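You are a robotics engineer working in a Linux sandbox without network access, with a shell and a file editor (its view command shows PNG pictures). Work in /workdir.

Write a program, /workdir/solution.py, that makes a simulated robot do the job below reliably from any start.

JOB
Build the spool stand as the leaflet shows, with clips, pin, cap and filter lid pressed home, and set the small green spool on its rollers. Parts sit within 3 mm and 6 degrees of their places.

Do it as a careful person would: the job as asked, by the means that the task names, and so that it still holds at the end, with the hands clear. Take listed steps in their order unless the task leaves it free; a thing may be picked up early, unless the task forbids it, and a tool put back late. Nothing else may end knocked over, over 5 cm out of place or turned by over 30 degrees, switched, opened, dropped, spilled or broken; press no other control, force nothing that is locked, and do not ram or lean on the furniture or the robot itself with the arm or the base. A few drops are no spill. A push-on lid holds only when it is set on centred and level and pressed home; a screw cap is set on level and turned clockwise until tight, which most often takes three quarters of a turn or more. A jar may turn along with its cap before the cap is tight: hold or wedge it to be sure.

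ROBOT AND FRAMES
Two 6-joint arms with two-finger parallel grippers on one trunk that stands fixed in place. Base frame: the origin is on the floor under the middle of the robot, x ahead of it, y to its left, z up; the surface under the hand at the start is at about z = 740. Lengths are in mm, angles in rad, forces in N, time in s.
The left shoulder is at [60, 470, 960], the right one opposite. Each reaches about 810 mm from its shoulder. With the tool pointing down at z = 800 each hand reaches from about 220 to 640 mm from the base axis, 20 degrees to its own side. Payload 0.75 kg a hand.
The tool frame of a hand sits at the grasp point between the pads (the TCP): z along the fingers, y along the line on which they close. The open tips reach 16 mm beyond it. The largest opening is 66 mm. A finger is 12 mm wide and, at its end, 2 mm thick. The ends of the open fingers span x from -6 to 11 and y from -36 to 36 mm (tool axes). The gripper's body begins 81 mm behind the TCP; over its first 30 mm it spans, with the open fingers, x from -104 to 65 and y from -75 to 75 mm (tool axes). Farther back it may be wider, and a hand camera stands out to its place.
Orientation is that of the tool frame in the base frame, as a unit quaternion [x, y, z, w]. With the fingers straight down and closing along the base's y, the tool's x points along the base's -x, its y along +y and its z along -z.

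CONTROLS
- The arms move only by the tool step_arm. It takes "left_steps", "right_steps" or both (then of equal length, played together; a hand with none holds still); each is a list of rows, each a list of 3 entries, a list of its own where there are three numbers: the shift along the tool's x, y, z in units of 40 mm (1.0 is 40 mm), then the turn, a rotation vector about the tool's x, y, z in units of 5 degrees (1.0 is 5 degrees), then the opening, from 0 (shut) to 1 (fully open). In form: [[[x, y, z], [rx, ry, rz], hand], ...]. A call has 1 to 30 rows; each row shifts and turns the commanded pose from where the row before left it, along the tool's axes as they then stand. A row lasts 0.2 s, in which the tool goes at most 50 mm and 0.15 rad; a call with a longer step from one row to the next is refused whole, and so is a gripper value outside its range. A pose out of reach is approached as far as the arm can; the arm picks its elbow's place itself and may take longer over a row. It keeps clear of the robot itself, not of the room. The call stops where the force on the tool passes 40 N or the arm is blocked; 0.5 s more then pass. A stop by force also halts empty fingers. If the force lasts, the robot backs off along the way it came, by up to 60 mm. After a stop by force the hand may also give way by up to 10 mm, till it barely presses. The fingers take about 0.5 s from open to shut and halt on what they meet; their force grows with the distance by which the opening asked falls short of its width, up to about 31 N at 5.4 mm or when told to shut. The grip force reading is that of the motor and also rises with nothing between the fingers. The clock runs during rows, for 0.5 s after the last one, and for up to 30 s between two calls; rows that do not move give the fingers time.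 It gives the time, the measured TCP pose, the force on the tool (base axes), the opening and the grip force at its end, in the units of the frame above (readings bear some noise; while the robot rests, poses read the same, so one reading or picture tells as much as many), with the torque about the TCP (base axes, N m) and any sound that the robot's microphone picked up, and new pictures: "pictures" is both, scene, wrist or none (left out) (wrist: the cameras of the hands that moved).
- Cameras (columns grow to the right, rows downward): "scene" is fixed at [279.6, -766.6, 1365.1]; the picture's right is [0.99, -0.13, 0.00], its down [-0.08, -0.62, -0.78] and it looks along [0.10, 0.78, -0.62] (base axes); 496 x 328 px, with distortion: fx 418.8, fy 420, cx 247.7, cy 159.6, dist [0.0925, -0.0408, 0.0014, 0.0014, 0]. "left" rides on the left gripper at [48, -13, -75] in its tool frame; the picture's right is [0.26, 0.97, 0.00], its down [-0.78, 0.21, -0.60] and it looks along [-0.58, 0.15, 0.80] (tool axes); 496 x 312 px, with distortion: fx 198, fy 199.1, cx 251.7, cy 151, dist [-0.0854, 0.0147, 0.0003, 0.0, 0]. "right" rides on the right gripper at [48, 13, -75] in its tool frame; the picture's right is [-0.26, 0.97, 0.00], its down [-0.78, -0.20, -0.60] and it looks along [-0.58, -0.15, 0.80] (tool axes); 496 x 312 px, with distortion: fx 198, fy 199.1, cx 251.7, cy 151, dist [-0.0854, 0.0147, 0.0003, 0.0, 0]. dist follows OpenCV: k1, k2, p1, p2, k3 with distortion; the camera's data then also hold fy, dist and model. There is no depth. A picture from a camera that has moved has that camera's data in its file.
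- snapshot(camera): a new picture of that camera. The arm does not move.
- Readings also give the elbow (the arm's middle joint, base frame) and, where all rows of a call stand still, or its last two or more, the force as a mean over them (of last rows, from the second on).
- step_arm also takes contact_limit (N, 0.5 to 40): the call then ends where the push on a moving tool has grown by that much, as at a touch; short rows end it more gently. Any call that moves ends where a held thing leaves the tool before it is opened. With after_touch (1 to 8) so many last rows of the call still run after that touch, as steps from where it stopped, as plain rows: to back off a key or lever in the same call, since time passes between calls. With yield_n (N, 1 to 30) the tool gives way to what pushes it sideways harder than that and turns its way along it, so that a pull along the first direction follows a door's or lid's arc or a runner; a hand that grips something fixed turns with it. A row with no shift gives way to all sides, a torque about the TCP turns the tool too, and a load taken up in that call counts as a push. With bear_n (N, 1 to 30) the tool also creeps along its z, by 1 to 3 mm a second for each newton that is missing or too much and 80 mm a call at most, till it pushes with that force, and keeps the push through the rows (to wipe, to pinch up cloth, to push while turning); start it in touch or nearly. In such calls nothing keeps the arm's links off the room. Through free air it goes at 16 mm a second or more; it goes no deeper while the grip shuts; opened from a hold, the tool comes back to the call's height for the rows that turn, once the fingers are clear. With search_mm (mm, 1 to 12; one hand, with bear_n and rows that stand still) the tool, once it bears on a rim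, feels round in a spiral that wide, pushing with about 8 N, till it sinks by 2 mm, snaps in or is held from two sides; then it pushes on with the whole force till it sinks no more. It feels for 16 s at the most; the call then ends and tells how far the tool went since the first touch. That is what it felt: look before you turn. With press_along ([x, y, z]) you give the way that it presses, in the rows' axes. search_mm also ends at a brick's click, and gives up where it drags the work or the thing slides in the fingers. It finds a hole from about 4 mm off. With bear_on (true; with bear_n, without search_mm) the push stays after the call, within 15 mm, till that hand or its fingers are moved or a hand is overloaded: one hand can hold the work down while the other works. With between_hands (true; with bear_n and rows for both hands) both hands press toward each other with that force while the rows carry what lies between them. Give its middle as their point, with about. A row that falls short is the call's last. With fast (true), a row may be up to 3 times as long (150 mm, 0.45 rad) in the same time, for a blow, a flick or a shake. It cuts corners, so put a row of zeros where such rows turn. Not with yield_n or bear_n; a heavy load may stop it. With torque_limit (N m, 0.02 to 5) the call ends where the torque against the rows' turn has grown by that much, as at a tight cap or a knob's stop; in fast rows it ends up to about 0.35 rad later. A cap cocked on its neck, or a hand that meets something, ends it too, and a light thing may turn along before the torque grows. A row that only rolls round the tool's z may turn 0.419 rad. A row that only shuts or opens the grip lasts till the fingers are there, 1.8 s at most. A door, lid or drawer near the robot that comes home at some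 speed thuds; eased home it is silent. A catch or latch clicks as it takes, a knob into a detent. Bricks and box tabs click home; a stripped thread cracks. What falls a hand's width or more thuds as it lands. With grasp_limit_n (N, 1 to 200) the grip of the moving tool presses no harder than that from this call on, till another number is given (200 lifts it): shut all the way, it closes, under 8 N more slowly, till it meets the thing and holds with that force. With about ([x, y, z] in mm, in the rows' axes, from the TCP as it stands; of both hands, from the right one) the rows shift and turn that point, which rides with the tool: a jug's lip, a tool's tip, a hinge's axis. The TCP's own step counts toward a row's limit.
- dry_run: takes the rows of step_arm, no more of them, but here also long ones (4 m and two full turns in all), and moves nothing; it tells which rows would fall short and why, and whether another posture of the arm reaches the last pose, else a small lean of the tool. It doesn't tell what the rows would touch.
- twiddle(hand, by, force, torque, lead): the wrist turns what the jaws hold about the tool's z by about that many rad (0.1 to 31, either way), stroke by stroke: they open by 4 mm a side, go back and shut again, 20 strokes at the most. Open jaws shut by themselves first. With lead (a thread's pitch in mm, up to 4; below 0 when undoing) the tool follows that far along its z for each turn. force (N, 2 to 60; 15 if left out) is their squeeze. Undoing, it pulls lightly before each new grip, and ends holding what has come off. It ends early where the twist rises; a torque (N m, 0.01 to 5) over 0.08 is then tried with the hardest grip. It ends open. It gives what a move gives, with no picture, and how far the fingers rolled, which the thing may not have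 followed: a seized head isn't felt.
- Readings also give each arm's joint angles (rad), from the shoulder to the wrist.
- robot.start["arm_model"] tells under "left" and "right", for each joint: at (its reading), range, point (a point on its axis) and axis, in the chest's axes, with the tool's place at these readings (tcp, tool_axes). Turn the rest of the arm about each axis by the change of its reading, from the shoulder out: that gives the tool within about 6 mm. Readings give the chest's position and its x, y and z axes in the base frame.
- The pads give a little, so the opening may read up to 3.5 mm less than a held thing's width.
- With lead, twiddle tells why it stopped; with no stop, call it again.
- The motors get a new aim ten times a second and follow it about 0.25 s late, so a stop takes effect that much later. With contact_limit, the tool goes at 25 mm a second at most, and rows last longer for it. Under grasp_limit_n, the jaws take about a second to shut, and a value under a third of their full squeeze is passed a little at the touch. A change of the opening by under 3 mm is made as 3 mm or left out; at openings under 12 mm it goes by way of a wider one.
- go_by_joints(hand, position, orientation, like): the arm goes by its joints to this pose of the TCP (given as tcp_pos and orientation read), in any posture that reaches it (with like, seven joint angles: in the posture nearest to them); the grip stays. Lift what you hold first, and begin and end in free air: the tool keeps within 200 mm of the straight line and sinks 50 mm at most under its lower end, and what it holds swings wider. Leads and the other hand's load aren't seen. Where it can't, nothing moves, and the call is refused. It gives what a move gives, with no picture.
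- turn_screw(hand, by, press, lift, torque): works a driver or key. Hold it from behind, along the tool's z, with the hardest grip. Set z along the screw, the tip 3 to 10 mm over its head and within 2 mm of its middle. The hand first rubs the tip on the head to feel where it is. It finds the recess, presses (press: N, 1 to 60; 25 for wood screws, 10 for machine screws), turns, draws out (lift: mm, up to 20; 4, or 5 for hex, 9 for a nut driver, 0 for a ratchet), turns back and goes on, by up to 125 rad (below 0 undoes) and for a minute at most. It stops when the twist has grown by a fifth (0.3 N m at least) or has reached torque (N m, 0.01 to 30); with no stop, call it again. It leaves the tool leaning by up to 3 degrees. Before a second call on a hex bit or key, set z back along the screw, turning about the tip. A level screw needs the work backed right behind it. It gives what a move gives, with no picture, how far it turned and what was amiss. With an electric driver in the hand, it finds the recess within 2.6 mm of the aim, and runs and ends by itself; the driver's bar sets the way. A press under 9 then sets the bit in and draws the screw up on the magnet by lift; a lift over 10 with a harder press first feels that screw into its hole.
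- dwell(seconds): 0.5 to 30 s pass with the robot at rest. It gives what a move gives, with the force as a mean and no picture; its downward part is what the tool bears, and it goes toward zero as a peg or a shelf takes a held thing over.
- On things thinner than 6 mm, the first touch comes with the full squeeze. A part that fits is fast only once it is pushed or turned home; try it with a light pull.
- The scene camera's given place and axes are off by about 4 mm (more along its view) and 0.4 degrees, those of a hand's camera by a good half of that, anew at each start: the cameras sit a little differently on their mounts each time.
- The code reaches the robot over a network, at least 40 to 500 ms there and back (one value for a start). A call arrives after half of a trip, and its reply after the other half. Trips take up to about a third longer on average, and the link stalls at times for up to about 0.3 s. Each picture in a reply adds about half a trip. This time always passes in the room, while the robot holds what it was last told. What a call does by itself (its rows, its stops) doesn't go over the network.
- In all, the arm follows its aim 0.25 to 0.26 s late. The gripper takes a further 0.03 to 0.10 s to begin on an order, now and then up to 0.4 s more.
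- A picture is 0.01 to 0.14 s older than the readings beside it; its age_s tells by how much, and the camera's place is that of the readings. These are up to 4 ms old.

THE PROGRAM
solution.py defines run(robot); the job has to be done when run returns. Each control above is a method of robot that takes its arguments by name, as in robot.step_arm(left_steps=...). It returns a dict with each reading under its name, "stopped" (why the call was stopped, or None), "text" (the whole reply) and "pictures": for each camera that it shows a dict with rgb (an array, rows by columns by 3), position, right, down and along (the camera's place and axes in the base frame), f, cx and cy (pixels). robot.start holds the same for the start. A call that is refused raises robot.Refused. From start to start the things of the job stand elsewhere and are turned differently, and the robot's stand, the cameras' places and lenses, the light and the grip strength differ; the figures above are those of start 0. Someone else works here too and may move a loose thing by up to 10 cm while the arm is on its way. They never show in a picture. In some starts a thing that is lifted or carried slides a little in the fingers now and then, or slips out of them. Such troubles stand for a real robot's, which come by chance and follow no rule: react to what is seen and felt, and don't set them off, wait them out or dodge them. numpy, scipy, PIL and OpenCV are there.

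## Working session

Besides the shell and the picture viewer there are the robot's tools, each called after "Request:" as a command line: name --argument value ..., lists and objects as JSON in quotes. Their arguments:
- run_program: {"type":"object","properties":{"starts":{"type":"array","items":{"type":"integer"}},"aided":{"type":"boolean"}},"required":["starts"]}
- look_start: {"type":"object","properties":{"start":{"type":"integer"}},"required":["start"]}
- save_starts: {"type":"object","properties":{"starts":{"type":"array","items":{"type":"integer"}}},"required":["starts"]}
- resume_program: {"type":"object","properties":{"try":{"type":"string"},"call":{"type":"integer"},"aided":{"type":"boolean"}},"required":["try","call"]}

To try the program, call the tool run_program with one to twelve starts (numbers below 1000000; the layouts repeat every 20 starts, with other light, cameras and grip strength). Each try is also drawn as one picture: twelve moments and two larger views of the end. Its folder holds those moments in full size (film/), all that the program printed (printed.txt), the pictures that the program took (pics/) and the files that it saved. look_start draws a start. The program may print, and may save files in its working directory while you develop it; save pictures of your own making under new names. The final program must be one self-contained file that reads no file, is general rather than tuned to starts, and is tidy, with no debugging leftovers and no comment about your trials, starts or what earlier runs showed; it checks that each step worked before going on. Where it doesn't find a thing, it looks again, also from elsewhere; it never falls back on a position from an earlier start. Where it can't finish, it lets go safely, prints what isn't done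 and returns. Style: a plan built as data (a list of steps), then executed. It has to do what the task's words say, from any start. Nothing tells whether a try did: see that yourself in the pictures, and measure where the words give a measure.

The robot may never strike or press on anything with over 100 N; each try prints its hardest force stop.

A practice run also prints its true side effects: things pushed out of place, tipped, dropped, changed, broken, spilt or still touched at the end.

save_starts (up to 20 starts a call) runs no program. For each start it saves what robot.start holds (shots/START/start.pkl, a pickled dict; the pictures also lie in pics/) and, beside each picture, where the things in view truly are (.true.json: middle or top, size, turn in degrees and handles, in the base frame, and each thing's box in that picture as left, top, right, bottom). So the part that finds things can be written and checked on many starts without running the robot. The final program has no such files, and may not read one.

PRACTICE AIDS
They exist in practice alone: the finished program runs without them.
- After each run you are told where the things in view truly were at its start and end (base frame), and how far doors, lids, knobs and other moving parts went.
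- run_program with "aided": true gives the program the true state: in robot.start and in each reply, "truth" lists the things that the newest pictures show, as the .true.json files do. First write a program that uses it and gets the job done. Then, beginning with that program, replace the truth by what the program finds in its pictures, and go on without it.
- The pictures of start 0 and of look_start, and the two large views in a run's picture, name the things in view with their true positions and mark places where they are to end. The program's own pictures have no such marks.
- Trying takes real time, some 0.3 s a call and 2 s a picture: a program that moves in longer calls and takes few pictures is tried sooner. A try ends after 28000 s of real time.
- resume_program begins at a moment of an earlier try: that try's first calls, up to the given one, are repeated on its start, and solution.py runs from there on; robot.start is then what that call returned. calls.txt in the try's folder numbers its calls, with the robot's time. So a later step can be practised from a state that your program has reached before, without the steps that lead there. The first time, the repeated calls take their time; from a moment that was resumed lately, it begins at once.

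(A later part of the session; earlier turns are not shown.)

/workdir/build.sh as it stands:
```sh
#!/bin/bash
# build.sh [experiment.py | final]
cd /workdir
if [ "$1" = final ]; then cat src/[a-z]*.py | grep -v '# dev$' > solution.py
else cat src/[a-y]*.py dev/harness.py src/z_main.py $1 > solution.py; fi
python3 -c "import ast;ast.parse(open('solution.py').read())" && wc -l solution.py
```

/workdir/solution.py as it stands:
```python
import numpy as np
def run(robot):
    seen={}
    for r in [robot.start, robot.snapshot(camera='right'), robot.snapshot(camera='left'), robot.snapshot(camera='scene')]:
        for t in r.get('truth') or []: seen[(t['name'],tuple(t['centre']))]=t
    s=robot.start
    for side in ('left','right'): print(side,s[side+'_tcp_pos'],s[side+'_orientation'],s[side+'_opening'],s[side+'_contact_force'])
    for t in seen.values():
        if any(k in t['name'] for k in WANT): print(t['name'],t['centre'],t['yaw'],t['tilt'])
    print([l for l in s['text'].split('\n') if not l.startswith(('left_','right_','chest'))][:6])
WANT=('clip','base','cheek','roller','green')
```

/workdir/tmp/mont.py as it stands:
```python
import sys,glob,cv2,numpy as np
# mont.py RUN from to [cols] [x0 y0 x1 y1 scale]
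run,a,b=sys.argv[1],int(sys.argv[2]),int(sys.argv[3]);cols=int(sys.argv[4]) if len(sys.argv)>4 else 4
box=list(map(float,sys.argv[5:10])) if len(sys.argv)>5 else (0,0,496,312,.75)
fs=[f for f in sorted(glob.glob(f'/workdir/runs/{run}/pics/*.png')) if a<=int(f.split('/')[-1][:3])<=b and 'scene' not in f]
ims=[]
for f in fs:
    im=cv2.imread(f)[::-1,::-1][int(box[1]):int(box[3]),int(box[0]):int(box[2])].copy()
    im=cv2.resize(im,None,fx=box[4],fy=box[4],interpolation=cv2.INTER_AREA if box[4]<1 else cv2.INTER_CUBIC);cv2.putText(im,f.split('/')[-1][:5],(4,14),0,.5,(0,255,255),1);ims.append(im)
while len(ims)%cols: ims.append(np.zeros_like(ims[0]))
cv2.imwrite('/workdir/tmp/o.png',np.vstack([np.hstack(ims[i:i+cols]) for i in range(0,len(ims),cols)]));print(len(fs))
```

View /workdir/tmp/o.png

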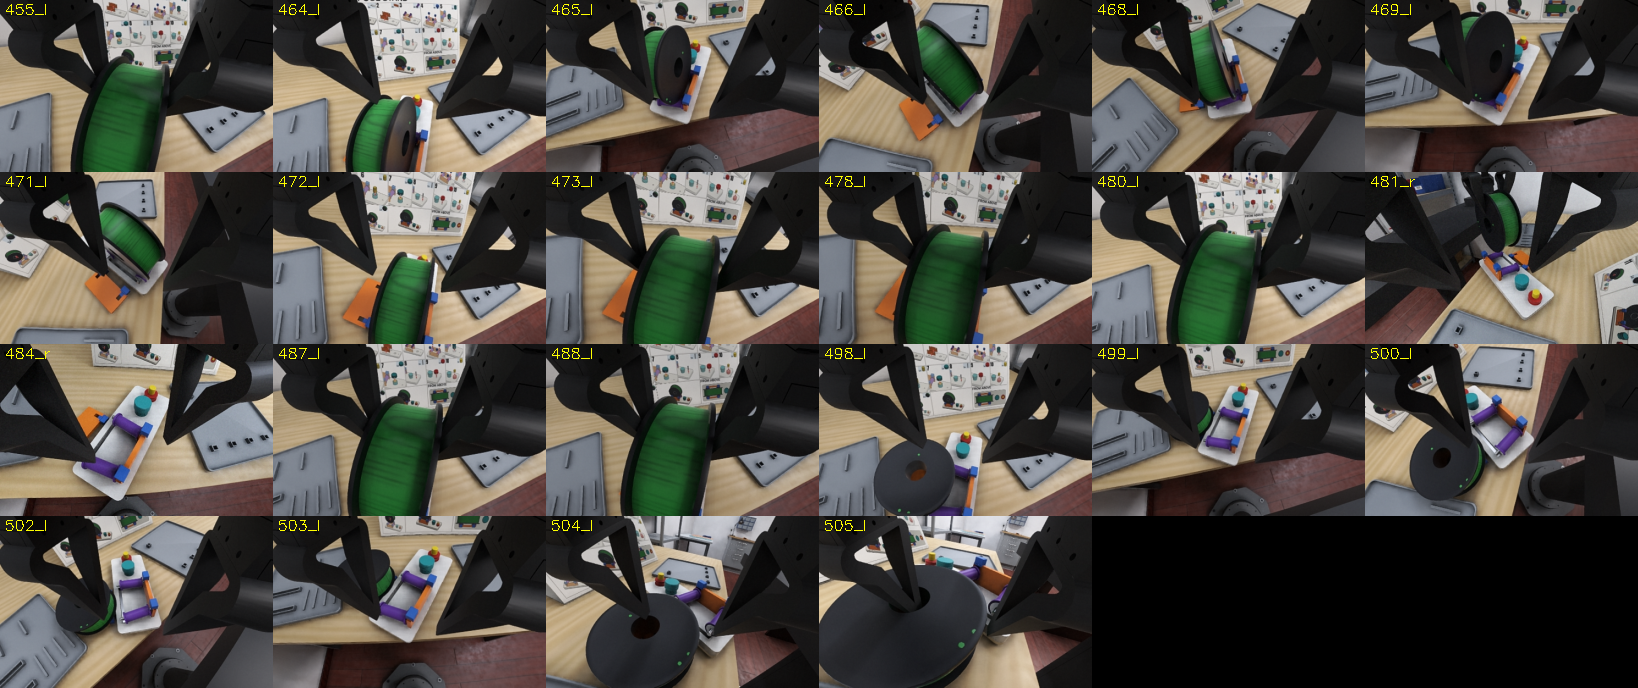

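Request:
resume_program --try "049_start448" --call 318 --aided true

```text
start 448: the program ran to its end; ended at 740 s after 3 calls; force stops 0; side effects: stand spool is still touched; picture: runs/052_start448/film.png
truly, at the start (base frame, mm): spool stand base middle [447.0, 13.0, 750.0], turned 153.0 degrees; side cheek middle [361.0, 335.0, 770.0], turned -80.0 degrees; spool roller middle [396.0, 251.0, 758.0], turned -80.0 degrees; side cheek middle [420.0, 346.0, 770.0], turned -80.0 degrees; spool roller middle [406.0, 197.0, 758.0], turned -80.0 degrees; filter pot middle [433.0, -193.0, 761.0], turned -82.0 degrees; filter wad middle [442.0, -263.0, 759.0], turned -82.0 degrees; guide pulley middle [517.0, -253.0, 751.0], turned -82.0 degrees; small green spool middle [513.0, 309.0, 814.0], turned -80.0 degrees; axle clip middle [358.0, -198.0, 756.0], turned -82.0 degrees; axle clip middle [365.0, -253.0, 756.0], turned -82.0 degrees; axle clip middle [373.0, -307.0, 756.0], turned -82.0 degrees; axle clip middle [380.0, -362.0, 756.0], turned -82.0 degrees; filter lid middle [452.0, -337.0, 752.0], turned -82.0 degrees; pulley pin middle [507.0, -183.0, 764.0], turned -82.0 degrees; pin cap middle [527.0, -327.0, 751.0], turned -82.0 degrees
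truly, at the end (base frame, mm): spool stand base middle [407.0, -22.0, 750.0], turned -32.0 degrees; side cheek middle [348.0, -27.0, 772.0], turned -32.0 degrees; side cheek middle [388.0, 35.0, 786.0], turned 148.0 degrees; spool roller middle [400.0, -17.0, 787.0], turned 144.0 degrees; filter pot middle [451.0, -49.0, 763.0], turned -75.0 degrees; guide pulley middle [492.0, -75.0, 767.0], turned 49.0 degrees; small green spool middle [366.0, -2.0, 862.0], turned -32.0 degrees; axle clip middle [380.0, -48.0, 798.0], turned 149.0 degrees; axle clip middle [315.0, -8.0, 798.0], turned -32.0 degrees; filter lid middle [451.0, -49.0, 782.0], turned -42.0 degrees; pin cap middle [492.0, -74.0, 783.0], turned -32.0 degrees; spool stand fittings tray middle [450.0, -281.0, 748.0], turned -83.0 degrees; spool stand parts tray middle [454.0, 297.0, 746.0], turned -80.0 degrees; spool stand leaflet middle [729.0, -130.0, 873.0], turned -93.0 degrees
left [369.1, -6.7, 906.2] [0.301, 0.951, 0.03, 0.069] 44.6 [-11.1, 16.7, -1.7]
right [324.3, -378.6, 1003.1] [-0.024, 1.0, -0.003, -0.003] 65.9 [2.7, 1.1, -0.1]
spool stand base [407.0, -22.0, 750.0] -32.0 0
side cheek [348.0, -27.0, 772.0] -32.0 2
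spool roller [335.0, 23.0, 787.0] -35.0 101
side cheek [388.0, 35.0, 786.0] 148.0 4
spool roller [400.0, -17.0, 787.0] 144.0 79
small green spool [366.0, -2.0, 862.0] -32.0 1
axle clip [380.0, -48.0, 798.0] 149.0 2
axle clip [315.0, -8.0, 798.0] -32.0 2
axle clip [355.0, 54.0, 812.0] -33.0 4
axle clip [419.0, 13.0, 812.0] -33.0 4
['time_s: 737.9', "left joints allow a turn about the tool's z of: [3.491, -2.618]"]
```

```bash
cd /workdir && for f in $(ls -d runs/0[34]*/ runs/050*/); do [ -f $f/printed.txt ] && grep -q '== spool' $f/printed.txt && echo $f $(sed -n '/== spool/,$p' $f/printed.txt | grep -E 'watch|left (T|F)|nowatch' | sed -E 's/^ *[0-9]+ //; s/\|.*//' | tr '\n' ' ' | cut -c1-170); done | tail -30
```

```text
runs/030_start32/ left True 1.00 [0.1 -0.7 1.3
runs/030_start34/ left True 0.98 [-2.3 -0.4 0.2
runs/030_start35/ left True 0.97 [-3.3 -0.7 2.3
runs/032_start36/ left True 0.99 [-1.6 1.0 -0.9
runs/032_start37/ left True 0.97 [-1.3 -2.1 -0.0
runs/032_start38/ left True 1.00 [-1.5 -1.3 0.2
runs/032_start39/
runs/032_start41/ left True 1.00 [-1.5 1.3 0.7
runs/032_start43/ left True 0.89 [0.3 -1.3 0.8
runs/032_start44/ left True 0.95 [-3.9 2.8 0.8
runs/032_start46/ left True 1.00 [-4.6 -2.5 0.8
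runs/033_start38/ watch True 220 [1.0, 0.98] watch True 220 [0.97, 0.96] watch True 200 [1.0, 0.92] left True 1.00 [-1.5 0.5 0.1 watch True 220 [0.95, 0.98] watch True 220 [0.98, 0.0] wat
runs/033_start39/ watch True 220 [0.98, 0.94] watch True 220 [0.94, 0.94] watch True 200 [0.94, 0.93] left True 1.00 [-1.1 0.5 -0.3 watch True 220 [0.97, 0.94] watch True 220 [0.94, 0.94]
runs/033_start40/ watch True 220 [0.99, 0.92] watch True 220 [0.99, 0.92] watch True 200 [0.99, 0.89] left True 1.00 [-1.4 -0.6 0.0 watch True 220 [0.96, 0.93] watch True 220 [0.99, 0.93]
runs/034_start44/ watch True 15 -3 1.00 watch True 15 -3 1.00 watch True 15 -3 0.99 left True 0.91 [-1.0 0.6 -0.6 watch True 15 -3 1.00 watch True 15 -3 0.99 watch True 15 -3 1.00 left Tr
runs/034_start59/ watch True -60 6 1.00 watch True -60 6 0.99 watch True -60 5 0.99 left True 0.91 [-2.4 -2.0 1.9 watch True 60 7 1.00 watch True 60 7 0.96 left True 1.00 [-1.4 -0.6 0.6
runs/035_start60/ watch True -60 35 0.98 watch True -60 35 0.97 left True 1.00 [-1.3 0.2 0.1
runs/035_start61/ watch True -60 35 0.95 watch True -60 35 0.99 watch True 60 -27 0.95 watch True -60 34 0.99 watch True -60 34 0.94 left True 0.98 [-0.9 1.0 0.6
runs/035_start62/ left True 0.94 [-1.8 1.5 -0.0
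runs/035_start63/ watch True -60 25 1.00 watch True -60 25 1.00 watch True 75 -20 0.97 left True 0.99 [-1.5 -0.9 0.2
runs/035_start64/ left True 0.99 [-1.2 -0.9 0.2
runs/035_start65/ watch True -60 7 1.00 watch True -60 7 1.00 watch True -60 7 1.00 left True 0.96 [-2.2 -1.4 0.3
runs/035_start66/ left True 0.83 [-2.2 1.2 0.3
runs/035_start68/ watch True -60 30 1.00 watch True -60 30 1.00 watch True -60 30 1.00 watch True -60 29 1.00 watch True -60 29 1.00 watch True -60 30 1.00 watch True -60 31 0.96 watch Tru
runs/035_start69/ watch True -60 21 1.00 watch True -60 21 0.99 left True 1.00 [-1.7 0.4 0.1
runs/035_start70/ watch True -75 -3 1.00 watch True -75 -3 1.00 watch True -75 -3 1.00 watch True -75 -3 1.00 watch True -75 -2 1.00 watch True -75 -2 1.00 watch True -75 -3 1.00 watch Tru
runs/035_start71/ watch True -60 30 1.00 watch True -60 29 1.00 left True 0.90 [-2.3 1.5 0.3
runs/050_start448/ watch True -17 0.80 left True 0.87 [-1.7 1.1 0.3
runs/050_start454/ watch True -22 0.89 left True 0.99 [-0.6 -2.4 0.8 watch True -22 0.85 left True 0.99 [-0.9 -0.0 0.1
runs/050_start459/ watch True -11 0.92 left True 0.98 [0.6 1.5 -0.1
```

```bash
cd /workdir && python3 tmp/mont.py 049_start448 128 246 8 100 100 400 312 .72
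```

```text
42
```

View /workdir/tmp/o.png

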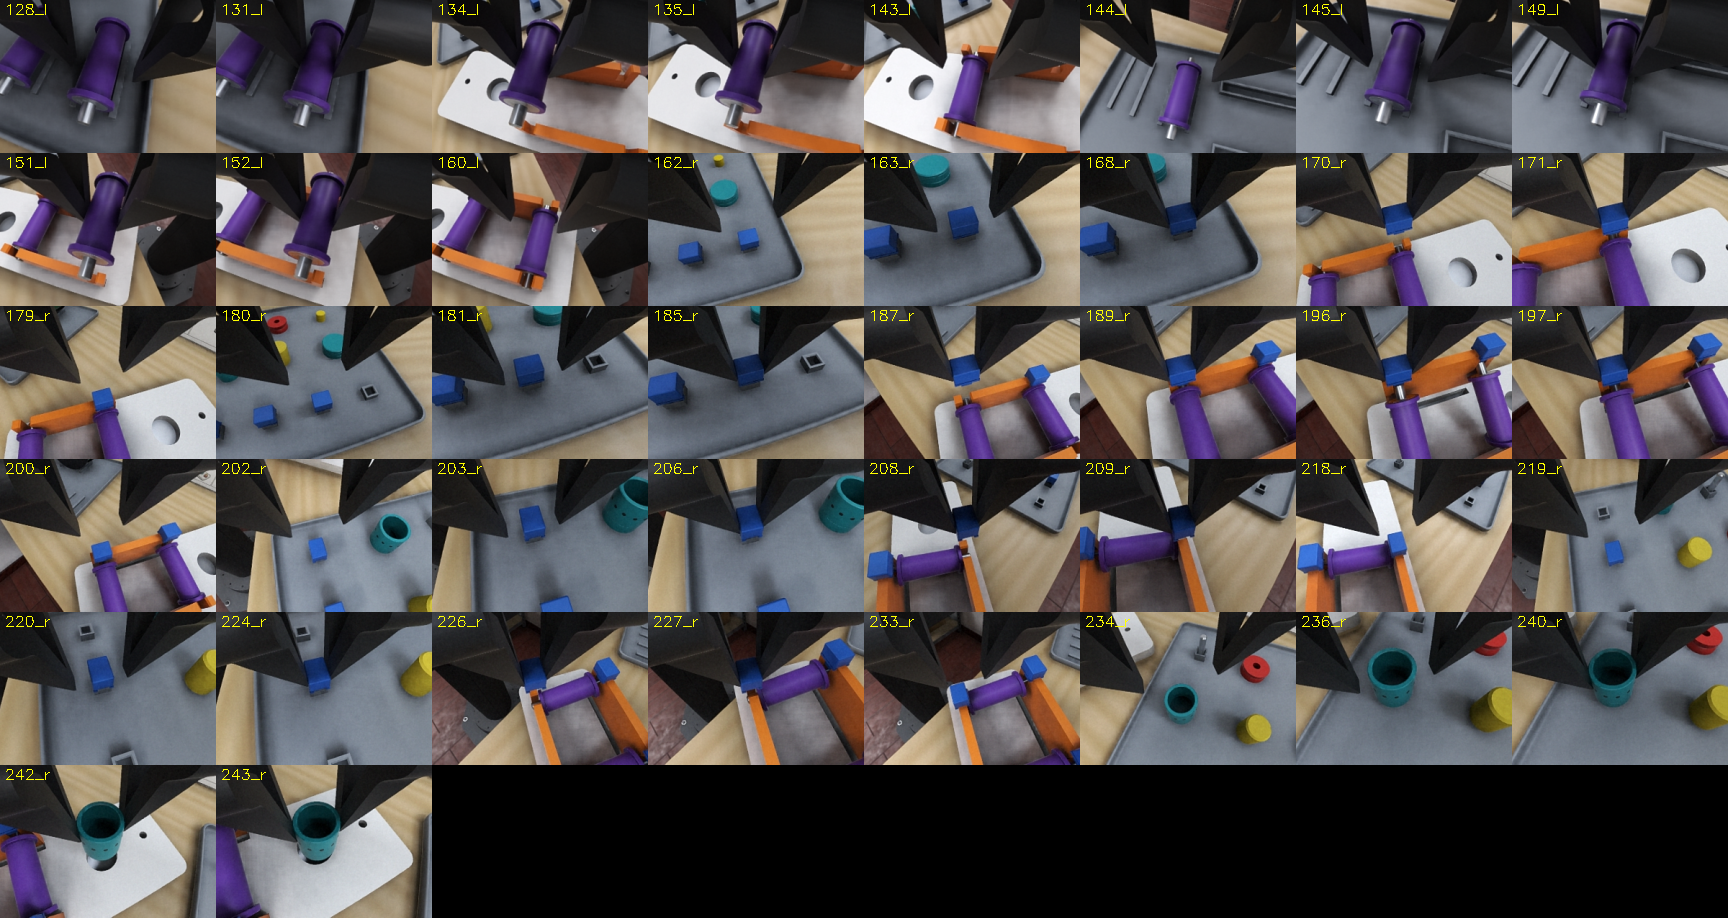

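```bash
cd /workdir && ./build.sh final && python3 tmp/lint.py; wc -l solution.py src/*; cat src/m_fit*
```

```text
2124 solution.py
dev? 906     def snapshot(self):
  2124 solution.py
    86 src/a_head.py
    33 src/b_colour.py
   162 src/c_solid.py
    51 src/d_shapes.py
   224 src/e_view.py
    60 src/f_arm.py
   120 src/g_belief.py
   184 src/h_hand.py
   248 src/i_sight.py
    62 src/j_ground.py
   131 src/k_plan.py
   319 src/l_shop.py
   424 src/m_fit.py
    57 src/z_main.py
  4285 total
# ---------------------------------------------------------------- fitting one part

PLAY = spread((0.4, 0.3, 0.3), (1.5, 0.3, 0.3))
IN_SOCKET, ON_ROLLERS = spread((0.4, 0.4, 2), (2.5, 2.5, 1.5)), spread((0.5, 3, 1), (0.3, 0.3, 3))
# Offsets of successive tries: along the camera's view, in which a held part's place is least sure, and across it.
ASIDE = [(0, 0), (0, 0), (1.5, 0), (-1.5, 0), (0, 0), (0, 1.3), (0, -1.3), (3, 0), (-3, 0),
         (1.8, 1.3), (-1.8, -1.3), (1.8, -1.3), (-1.8, 1.3), (0, 0)]
BERTHS = [(x, y) for x in (65, 90) for y in both(24)]


class Fitting:
    """One attempt at one step: a part is chosen, fetched, put in its place, and checked."""

    def __init__(self, shop, step, attempt):
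        self.shop, self.sight, self.belief = shop, shop.sight, shop.belief
        self.step, self.part, self.attempt = step, step.part, attempt
        self.hand = self.body = self.grip = self.hold = self.seat = self.origin = None
        self.bed, self.aside, self.slant, self.spare = shop.base, (0, 0), step.slant, JOINT_SPARE
        self.unseen = 0

    def run(self, candidates):
        self.choose(candidates)
        self.approach()
        try:
            self.pick()
            self.bring()
            self.insert()
        except (Trouble, self.hand.robot.Refused):
            self.put_back()
            raise
        self.let_go(self.shop.base)
        self.look_after()
        if self.step.tamp and not self.hand.snapped:
            self.tamp()
        self.check()

    def hindrance(self, hand, T, opening, body):
        """A price for working in this pose, rising as the hand nears things or the ends of its reach."""
        if not all(within_reach(hand.side, pose_, self.spare) for pose_ in (T, raised(T, 30), drawn_back(T, 30))):
            return np.inf
        if carry(T, GRIPPER_BODY)[:, 2].min() < TRAY_Z + 14 or drawn_back(T, HAND_LENGTH)[0, 3] < TRUNK_X - 40:
            return np.inf
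        q, room = joints_for(hand.side, T), self.shop.clearance(hand, T, opening, body)
        return max(0, 12 - room) ** 2 / 2 + 25 * max(0, 0.9 - q[2]) + 1.5 * abs(q[5]) + overhang(T) / 5

    def seat_price(self, hand, T, grip, body):
        return self.hindrance(hand, T, grip.width + 8, body) + 0.4 * (np.pi - tilt(T)) / DEG

    def grips(self, body):
        return self.part.grips if body.upright else self.part.steep_grips

    def seats(self, body):
        return self.part.seats(self.step.place)

    def ways(self, hand, body):
        """Each way for a hand to take a body to its place, with its price first."""
        seats = self.seats(body)
        for grip in self.grips(body):
            prices = {}
            for held, price in grip.holds():
                price += self.hindrance(hand, body.pose @ held, grip.opening, body)
                for seat in seats if np.isfinite(price) else []:
                    T = self.shop.base.pose @ seat @ held
                    key = tuple(np.round(T.ravel(), 2))
                    if key not in prices:
                        prices[key] = self.seat_price(hand, T, grip, body)
                    if np.isfinite(prices[key]):
                        yield price + prices[key], hand, body, grip, held, seat

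    def choose(self, candidates):
        candidates = [body for body in candidates if body.carrier is self.shop.base] or candidates
        for body in candidates:
            body.value = min((body.value @ spin(Y, roll * DEG) for roll in self.part.rolls), key=tilt)
        for self.spare in np.outer((1, 0.6, 0.3), JOINT_SPARE):
            ways = [way for hand in self.shop.hands.values() for body in candidates for way in self.ways(hand, body)]
            if ways:
                break
        else:
            raise Trouble("no hand reaches both the part and its place")
        self.spare = 0.6 * self.spare
        _, self.hand, self.body, self.grip, self.hold, self.seat = min(ways, key=lambda way: way[0])
        price = min(way[0] for way in ways)  # dev
        log('==', self.step.name, self.hand.side, 'price %.0f lean %.0f/%.0f' % (price, np.arccos(-(self.body.pose @ self.hold)[2, 2]) / DEG, np.arccos(-(self.seat @ self.hold)[2, 2]) / DEG) + '*' * (self.grip is not self.part.grips[0]))  # dev
        self.shop.use(self.hand.side)

    def spot(self, sees):
        """Whether the part is seen in the newest picture, or else from other sides, from where the hand comes back."""
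        hand, here = self.hand, self.hand.pose
        if sees():
            return True
        seen = any(self.shop.look_at(hand, self.body.position[:2], 160, swing) and sees() for swing in (30, -30))
        log('spot', seen); shot(self.shop, hand, self.body.kind + '_spot', True)  # dev
        self.shop.travel(hand, here, here[2, 3])
        return seen

    def sees_loose(self):
        hand, body = self.hand, self.body
        seen = self.sight.track(hand, body, STRAYED)
        return (not seen or body.kind == "clip") and self.sight.relocate(hand, body) or seen

    def sees_seated(self):
        self.sight.track(self.hand, self.shop.base, NUDGED)
        return self.sight.track_seated(self.hand, self.body, inverse(self.shop.base.pose) @ self.place(), self.height(),
                                       ON_ROLLERS if self.step.within else IN_SOCKET)

    def approach(self):
        """Goes over the part and makes sure from close by that it is there as believed."""
        hand, body, expected = self.hand, self.body, self.body.pose
        hand.grip, T = self.grip.opening, drawn_back(expected @ self.hold, 50)
        self.shop.travel(hand, lifted(hand.side, T, T[2, 3]), T[2, 3], look=True)
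        seen = self.spot(self.sees_loose if body.carrier is None else self.sees_seated)
        off = gap(expected, body.pose)
        log('hover', seen, '%.2f' % self.sight.worth, fmt(off)); shot(self.shop, hand, body.kind + '_hover', True)  # dev
        if not seen:
            self.lose()
        round_ = body.kind not in SYMMETRY and body.upright
        if not seen or np.linalg.norm(off[:2]) > 7 or (abs(off[5]) > 8 * DEG and not round_):
            raise Trouble("the part is not as it was")
        if round_:
            self.hold = spin(Z, -off[5]) @ self.hold
            self.seat = self.seat @ spin(Z, off[5])

    def lose(self):
        self.shop.forget(self.body)
        self.sight.fallen.add(self.part.kind)

    def pick(self):
        hand, body = self.hand, self.body
        self.origin = body.kind, body.pose
        hand.go(drawn_back(body.pose @ self.hold, 25), body.pose @ self.hold, speed=80, look=True)
        if not self.sight.track(hand, body, STRAYED) and self.sight.missing(hand, body):
            raise Trouble("the part is no longer there")
        log('around', self.sight.worth > 0, '%.2f' % self.sight.worth, fmt(gap(hand.pose, body.pose @ self.hold))); shot(self.shop, hand, body.kind + '_around', True)  # dev
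        hand.settle(body.pose @ self.hold, 1.3)
        if np.linalg.norm(gap(hand.pose, body.pose @ self.hold)[:3]) > 6:
            raise Trouble("the fingers do not get round the part")
        hand.set_grip(0, look=True)
        self.belief.doubt(body, spread((1.0, 1.0, 0.2), (0.7, 0.7, 1.5)))
        self.sight.track(hand, body, NUDGED)
        log('shut', hand.opening, hand.reply[hand.side + '_finger_force'], self.sight.worth > 0, '%.2f' % self.sight.worth, fmt(gap(hand.pose, body.pose @ self.hold))); shot(self.shop, hand, body.kind + '_shut', True)  # dev
        self.expect_held()
        if body.kind != "holder":
            self.sight.vacated.append((body.position, body.shape.radius + 15))
        self.origin, body.kind = (body.kind, body.pose), self.part.kind
        self.belief.hand_over(body, hand)
        self.belief.doubt(body, spread(0.3, 1.0))
        hand.go(raised(hand.pose, 30), speed=80, free=False)
        self.expect_held()

    def expect_held(self):
        if not self.grip.fills(self.hand):
            raise Trouble("the part is not in the fingers")

    def place(self):
        """The part's place in the room, as the part that it rides on stands now."""
        place, guide = self.bed.pose @ self.seat, self.guide()
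        if guide is None:
            return place
        return pose((guide.pose @ inverse(self.shop.seats[guide]) @ self.seat)[:3, 3], place[:3, :3])

    def guide(self):
        guides = [body for body in self.shop.seats if body.kind == self.step.rides_on]
        return min(guides, key=lambda body: np.linalg.norm((body.value - self.seat)[:3, 3]), default=None)

    def goal(self, height, along=0.0, slant=0.0):
        """The tool's pose with the part this high above its place; a slant lowers the end that lies along."""
        T = self.place() @ shift(along) @ spin(Y, slant * DEG) @ inverse(self.body.value)
        return shift(*carry(spin(Z, heading(T)), (*self.aside, height))) @ T

    def entry(self, height):
        """The goal on the way in, on which a slanted part keeps its low corner clear of the seat's end."""
        return self.goal(height, -0.8 * self.slant, self.slant)

    def height(self):
        return self.body.position[2] - self.place()[2, 3]

    def sight_seat(self):
        """Tracks the base and the guide in the newest picture."""
        self.expect_held()
        self.belief.doubt(self.shop.base, spread((0.2, 0.2, 0), (0, 0, 0.1)))
        self.sight.track(self.hand, self.shop.base, NUDGED)
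        worths = [self.sight.worth]  # dev
        if self.guide() is not None:
            self.belief.doubt(self.guide(), PLAY / 2)
            self.sight.track(self.hand, self.guide())
            worths += [self.sight.worth]  # dev
        log('seat', ' '.join('%.2f' % w for w in worths), fmt(gap(self.place(), self.body.pose))); shot(self.shop, self.hand, self.body.kind + '_seat', True)  # dev

    def sight_load(self):
        """Tracks the held part in the newest picture; a part that stays out of sight needs a new grip."""
        self.belief.doubt(self.body, spread((0.1, 0.03, 0.05), (0.1, 0.3, 0.1)))
        self.unseen = 0 if self.sight.track_load(self.hand, self.body) else self.unseen + 1
        log('load %.2f' % self.sight.worth, fmt(gap(inverse(self.hold), self.body.value))); shot(self.shop, self.hand, self.body.kind + '_load', True)  # dev
        if self.unseen > 4 or self.shop.clearance(self.hand, self.goal(self.step.end), self.grip.width, self.body) < 0:
            raise Trouble("the part has shifted in the fingers")

    def above(self):
        return lifted(self.hand.side, self.goal(0), self.goal(self.step.mouth + 32)[2, 3])

    def carry_over(self):
        """Takes the part over its seat, turned another way if it is held so that the planned one has become hard."""
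        def price(seat):
            return self.seat_price(self.hand, self.shop.base.pose @ seat @ inverse(self.body.value), self.grip, self.body)

        seat = min([self.seat] + self.part.seats(self.step.place), key=lambda way: price(way) - 30 * (way is self.seat))
        if price(seat) > 250:
            raise Trouble("the place cannot be reached with the part held like this")
        if seat is not self.seat: log('reseat %.0f -> %.0f' % (price(self.seat), price(seat)))  # dev
        self.seat = seat
        self.shop.use(self.hand.side)
        self.shop.travel(self.hand, self.above(), self.above()[2, 3], look=True)
        self.expect_held()

    def bring(self):
        """Carries the part over its seat, and follows the base if that has been moved meanwhile."""
        self.carry_over()
        self.shop.see_base(self.hand)
        if self.shop.working != self.hand.side or self.astray():
            self.carry_over()

    def astray(self):
        off = gap(self.hand.pose, self.above())
        return np.linalg.norm(off[:2]) > 15 or np.linalg.norm(off[3:]) > 8 * DEG

    def aim(self):
        """From over the seat: looks at the seat and the part, and moves on until the part hangs right."""
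        for _ in range(3):
            self.sight_seat()
            self.sight_load()
            if not self.astray():
                return
            self.carry_over()

    def insert(self):
        """Puts the part home, backing off and aiming anew whenever it catches on the way."""
        step, presses = self.step, 0
        for self.aside in ASIDE:
            if self.enter() and self.lower():
                if not step.press or self.press() or step.tamp:
                    return
                presses += 1
            self.back_off()
            self.slant *= -1
            if presses == 4:
                break
        raise Trouble("the part does not go home")

    def back_off(self):
        hand = self.hand
        hand.go(self.entry(self.step.mouth + 7), self.above(), speed=80, look=not hand.adrift, free=not hand.adrift)
        if hand.adrift:
            hand.resync()
            hand.go(self.above(), look=True)

    def sink(self, goal, height, gate):
        """Sends the part down to a height, and pushes if it stops just short of the gate; tells whether it passed that."""
        for push, short in ((0, np.inf), (5, 2.5)):
            if 0 < self.height() - gate < short and not self.hand.snapped:
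                self.hand.go(goal(self.height() - 2.5 if push else height), speed=30, push=push, free=False)
                log('try', '%.1f' % gate, fmt(gap(self.place(), self.body.pose)), self.hand.force, notes(self.hand))  # dev
                self.expect_held()
        return self.hand.snapped or self.height() < gate

    def enter(self):
        """Lowers the part past the mouth of its seat; a slanted one slides to the seat's end to get its other corner in."""
        def at_end(height):
            return self.goal(height, 0.5 * self.slant, self.slant)

        hand, step = self.hand, self.step
        self.aim()
        hand.go(self.entry(step.mouth + 7), speed=60, look=True)
        self.sight_seat()
        gate = max(step.mouth - 3.5, step.tight + 2)
        self.centre(step.mouth + 4)
        if step.seek:
            return self.seek(gate)
        entered = self.sink(self.entry, step.mouth - 5.5, gate)
        if entered and self.slant:
            hand.go(at_end(step.mouth - 6), speed=15, free=False)
            return self.sink(at_end, step.mouth - 12, step.mouth - 9)
        return entered

    def seek(self, gate):
        """Sets the part on the mouth of its seat and, unless it drops in at once, feels round for the way in."""
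        self.hand.go(self.goal(self.step.mouth - 4), speed=30, free=False)
        log('try', '%.1f' % gate, fmt(gap(self.place(), self.body.pose)), self.hand.force, notes(self.hand))  # dev
        if self.height() > gate:
            self.hand.feel_round(self.step.seek)
            log('search', '%.1f' % gate, fmt(gap(self.place(), self.body.pose)), self.hand.force, notes(self.hand))  # dev
        self.expect_held()
        return self.hand.snapped or self.height() < gate

    def centre(self, height):
        """Over a seat with play, which will not guide the part, brings it to rest right over its place."""
        if self.step.within and height > self.step.end:
            self.hand.settle(self.goal(height), (self.step.within / 2, self.step.within / 2, 3))

    def lower(self):
        """Takes the part down in stages to where it rests, gets tight or is let go; tells whether it got there."""
        for height in np.linspace(self.height(), self.step.end, int(max(self.height() - self.step.end, 0) / 10) + 2)[1:]:
            self.centre(height)
            if not self.sink(self.goal, height - 1.5, height + 2.5):
                return False
        return True

    def bear_down(self, goal, height, force):
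        """Pushes harder and harder, till a snap is heard or the fingers slide past; tells whether it snapped."""
        for push in np.arange(8, force + 1, 6):
            if not self.hand.snapped and height() > -4:
                self.hand.go(goal(max(height() - 2.5, -1.5)), speed=30, push=push, free=False)
                log('press', push, fmt(gap(goal(0), self.hand.pose)), self.hand.force, notes(self.hand))  # dev
        return self.hand.snapped

    def press(self):
        self.bear_down(self.goal, self.height, self.step.press)
        self.expect_held()
        return self.hand.snapped

    def tamp(self):
        """Presses a part that stands loose in its seat home with the shut finger tips, as upright as they can."""
        def goal(height, lean):
            tips = hold(spot + height * Z, heading(hand.pose) + np.pi, lean)
            return tips @ shift(np.clip(-35 * lean, -3, 3))

        hand, top = self.hand, self.body.shape.high[2] * Z
        spot = np.r_[carry(self.body.pose, top)[:2], carry(self.place(), top)[2]]
        leans = [lean * DEG for lean in range(0, 46, 3) if within_reach(hand.side, goal(0, lean * DEG))]
        if not leans or self.body.pose[2, 2] < np.cos(7 * DEG):
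            raise Trouble("the part does not stand upright in its seat")
        over = partial(goal, lean=leans[0])
        hand.go(over(35), speed=80, free=not hand.adrift)
        hand.set_grip(0)
        hand.resync()
        hand.settle(over(self.step.tight + 7), 1.2)
        hand.go(over(self.step.tight - 2), speed=30, free=False)
        log('tamp', fmt(gap(over(0), hand.pose)))  # dev
        self.bear_down(over, lambda: gap(over(0), hand.pose)[2], self.step.tamp)
        hand.go(over(15), speed=60, free=False)
        hand.grip = self.grip.opening
        hand.go(over(35), speed=60, look=True)
        self.look_after()

    def let_go(self, carrier):
        hand = self.hand
        if self.body.carrier is hand:
            self.belief.hand_over(self.body, carrier)
        hand.go(hand.pose, free=False)
        hand.set_grip(max(self.grip.width + min(self.grip.room, 12), hand.grip))
        hand.go(drawn_back(hand.pose, 45), speed=80, look=True, free=False)

    def put_back(self):
        """Takes a part that is still in the fingers back to where it came from, and into its rest there."""
        hand, body, (kind, place) = self.hand, self.body, self.origin
        if body.carrier is hand and self.grip.fills(hand):
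            self.step = Step("part back in its rest", self.part, (0, 0, 0), max(self.step.mouth, 13), within=2)
            self.bed, self.seat, self.aside = Body(None, place), np.eye(4), (0, 0)
            self.shop.use(hand.side)
            self.shop.travel(hand, self.above(), 900.0)
            with suppress(Trouble):
                for self.aside in ASIDE:
                    self.centre(self.step.mouth + 4)
                    if self.lower():
                        break
        lost, body.kind = not self.grip.fills(hand), kind
        self.let_go(None)
        if lost:
            self.lose()

    def look_after(self):
        """Tracks the part that has been left in its seat."""
        hand, body = self.hand, self.body
        self.shop.use(hand.side)
        body.correct(np.r_[0, 0, (0 if hand.snapped else self.step.tight) - self.height(), 0, 0, 0])
        self.unseen = int(not (self.sees_seated() if hand.snapped else self.spot(self.sees_seated)))
        log('left', not self.unseen, '%.2f' % self.sight.worth, fmt(gap(self.seat, body.value)), 'snapped' * hand.snapped); shot(self.shop, hand, body.kind + '_left', True)  # dev

    def check(self):
        """Makes sure that the part sits in its place; from then on it counts as part of the stand."""
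        hand, body, step = self.hand, self.body, self.step
        if step.press and not hand.snapped:
            raise Trouble("the part has not snapped home")
        if not hand.snapped and self.unseen:
            self.lose()
            raise Trouble("the part is not to be seen in its place")
        if not hand.snapped and self.height() > 3:
            raise Trouble("the part stands proud of its place")
        ends = (body.value - self.seat)[1, 3] + np.array(both(0.75 * NOTCH_X)) * body.value[0, 1]
        if step.within and np.abs(ends).max() > step.within + 0.3 * self.attempt:
            raise Trouble("the part sits off its middle")
        self.shop.seats[body] = body.value = self.seat
        self.belief.reset(body, PLAY)


class LayingOut(Fitting):
    """A toppled part is laid on the base, turned so that a steeply leaning hand has room to take it from there."""

    def run(self, candidates):
        self.choose(candidates)
        self.approach()
        try:
            self.pick()
            self.origin = self.body.kind, self.shop.base.pose @ self.seat
        finally:
            self.put_back()
        self.shop.laid_out = self.body
        self.belief.doubt(self.body, spread((3, 3, 0.5), (1, 1, 3)))
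        self.shop.review(self.hand, self.body.position[:2])

    def grips(self, body):
        return self.part.flat_grips

    def seats(self, body):
        def price(seat):
            lying = Body(body.kind, self.shop.base.pose @ seat)
            return min((way[0] for taker in self.shop.hands.values() for way in onward.ways(taker, lying)), default=np.inf)

        onward = Fitting(self.shop, self.step, self.attempt)
        level = max(TOPPLED[body.kind], key=lambda attitude: attitude[2, :3] @ body.pose[2, :3]) @ shift(*-body.shape.middle)
        height = -carry(level, body.shape.corners)[:, 2].min()
        seats = [flat(*berth, height, yaw * DEG) @ level for berth in BERTHS for yaw in range(0, 360, 45)]
        prices = [price(seat) for seat in seats]
        return [seat for seat, cost in zip(seats, prices) if cost < min(prices) + 25]
```

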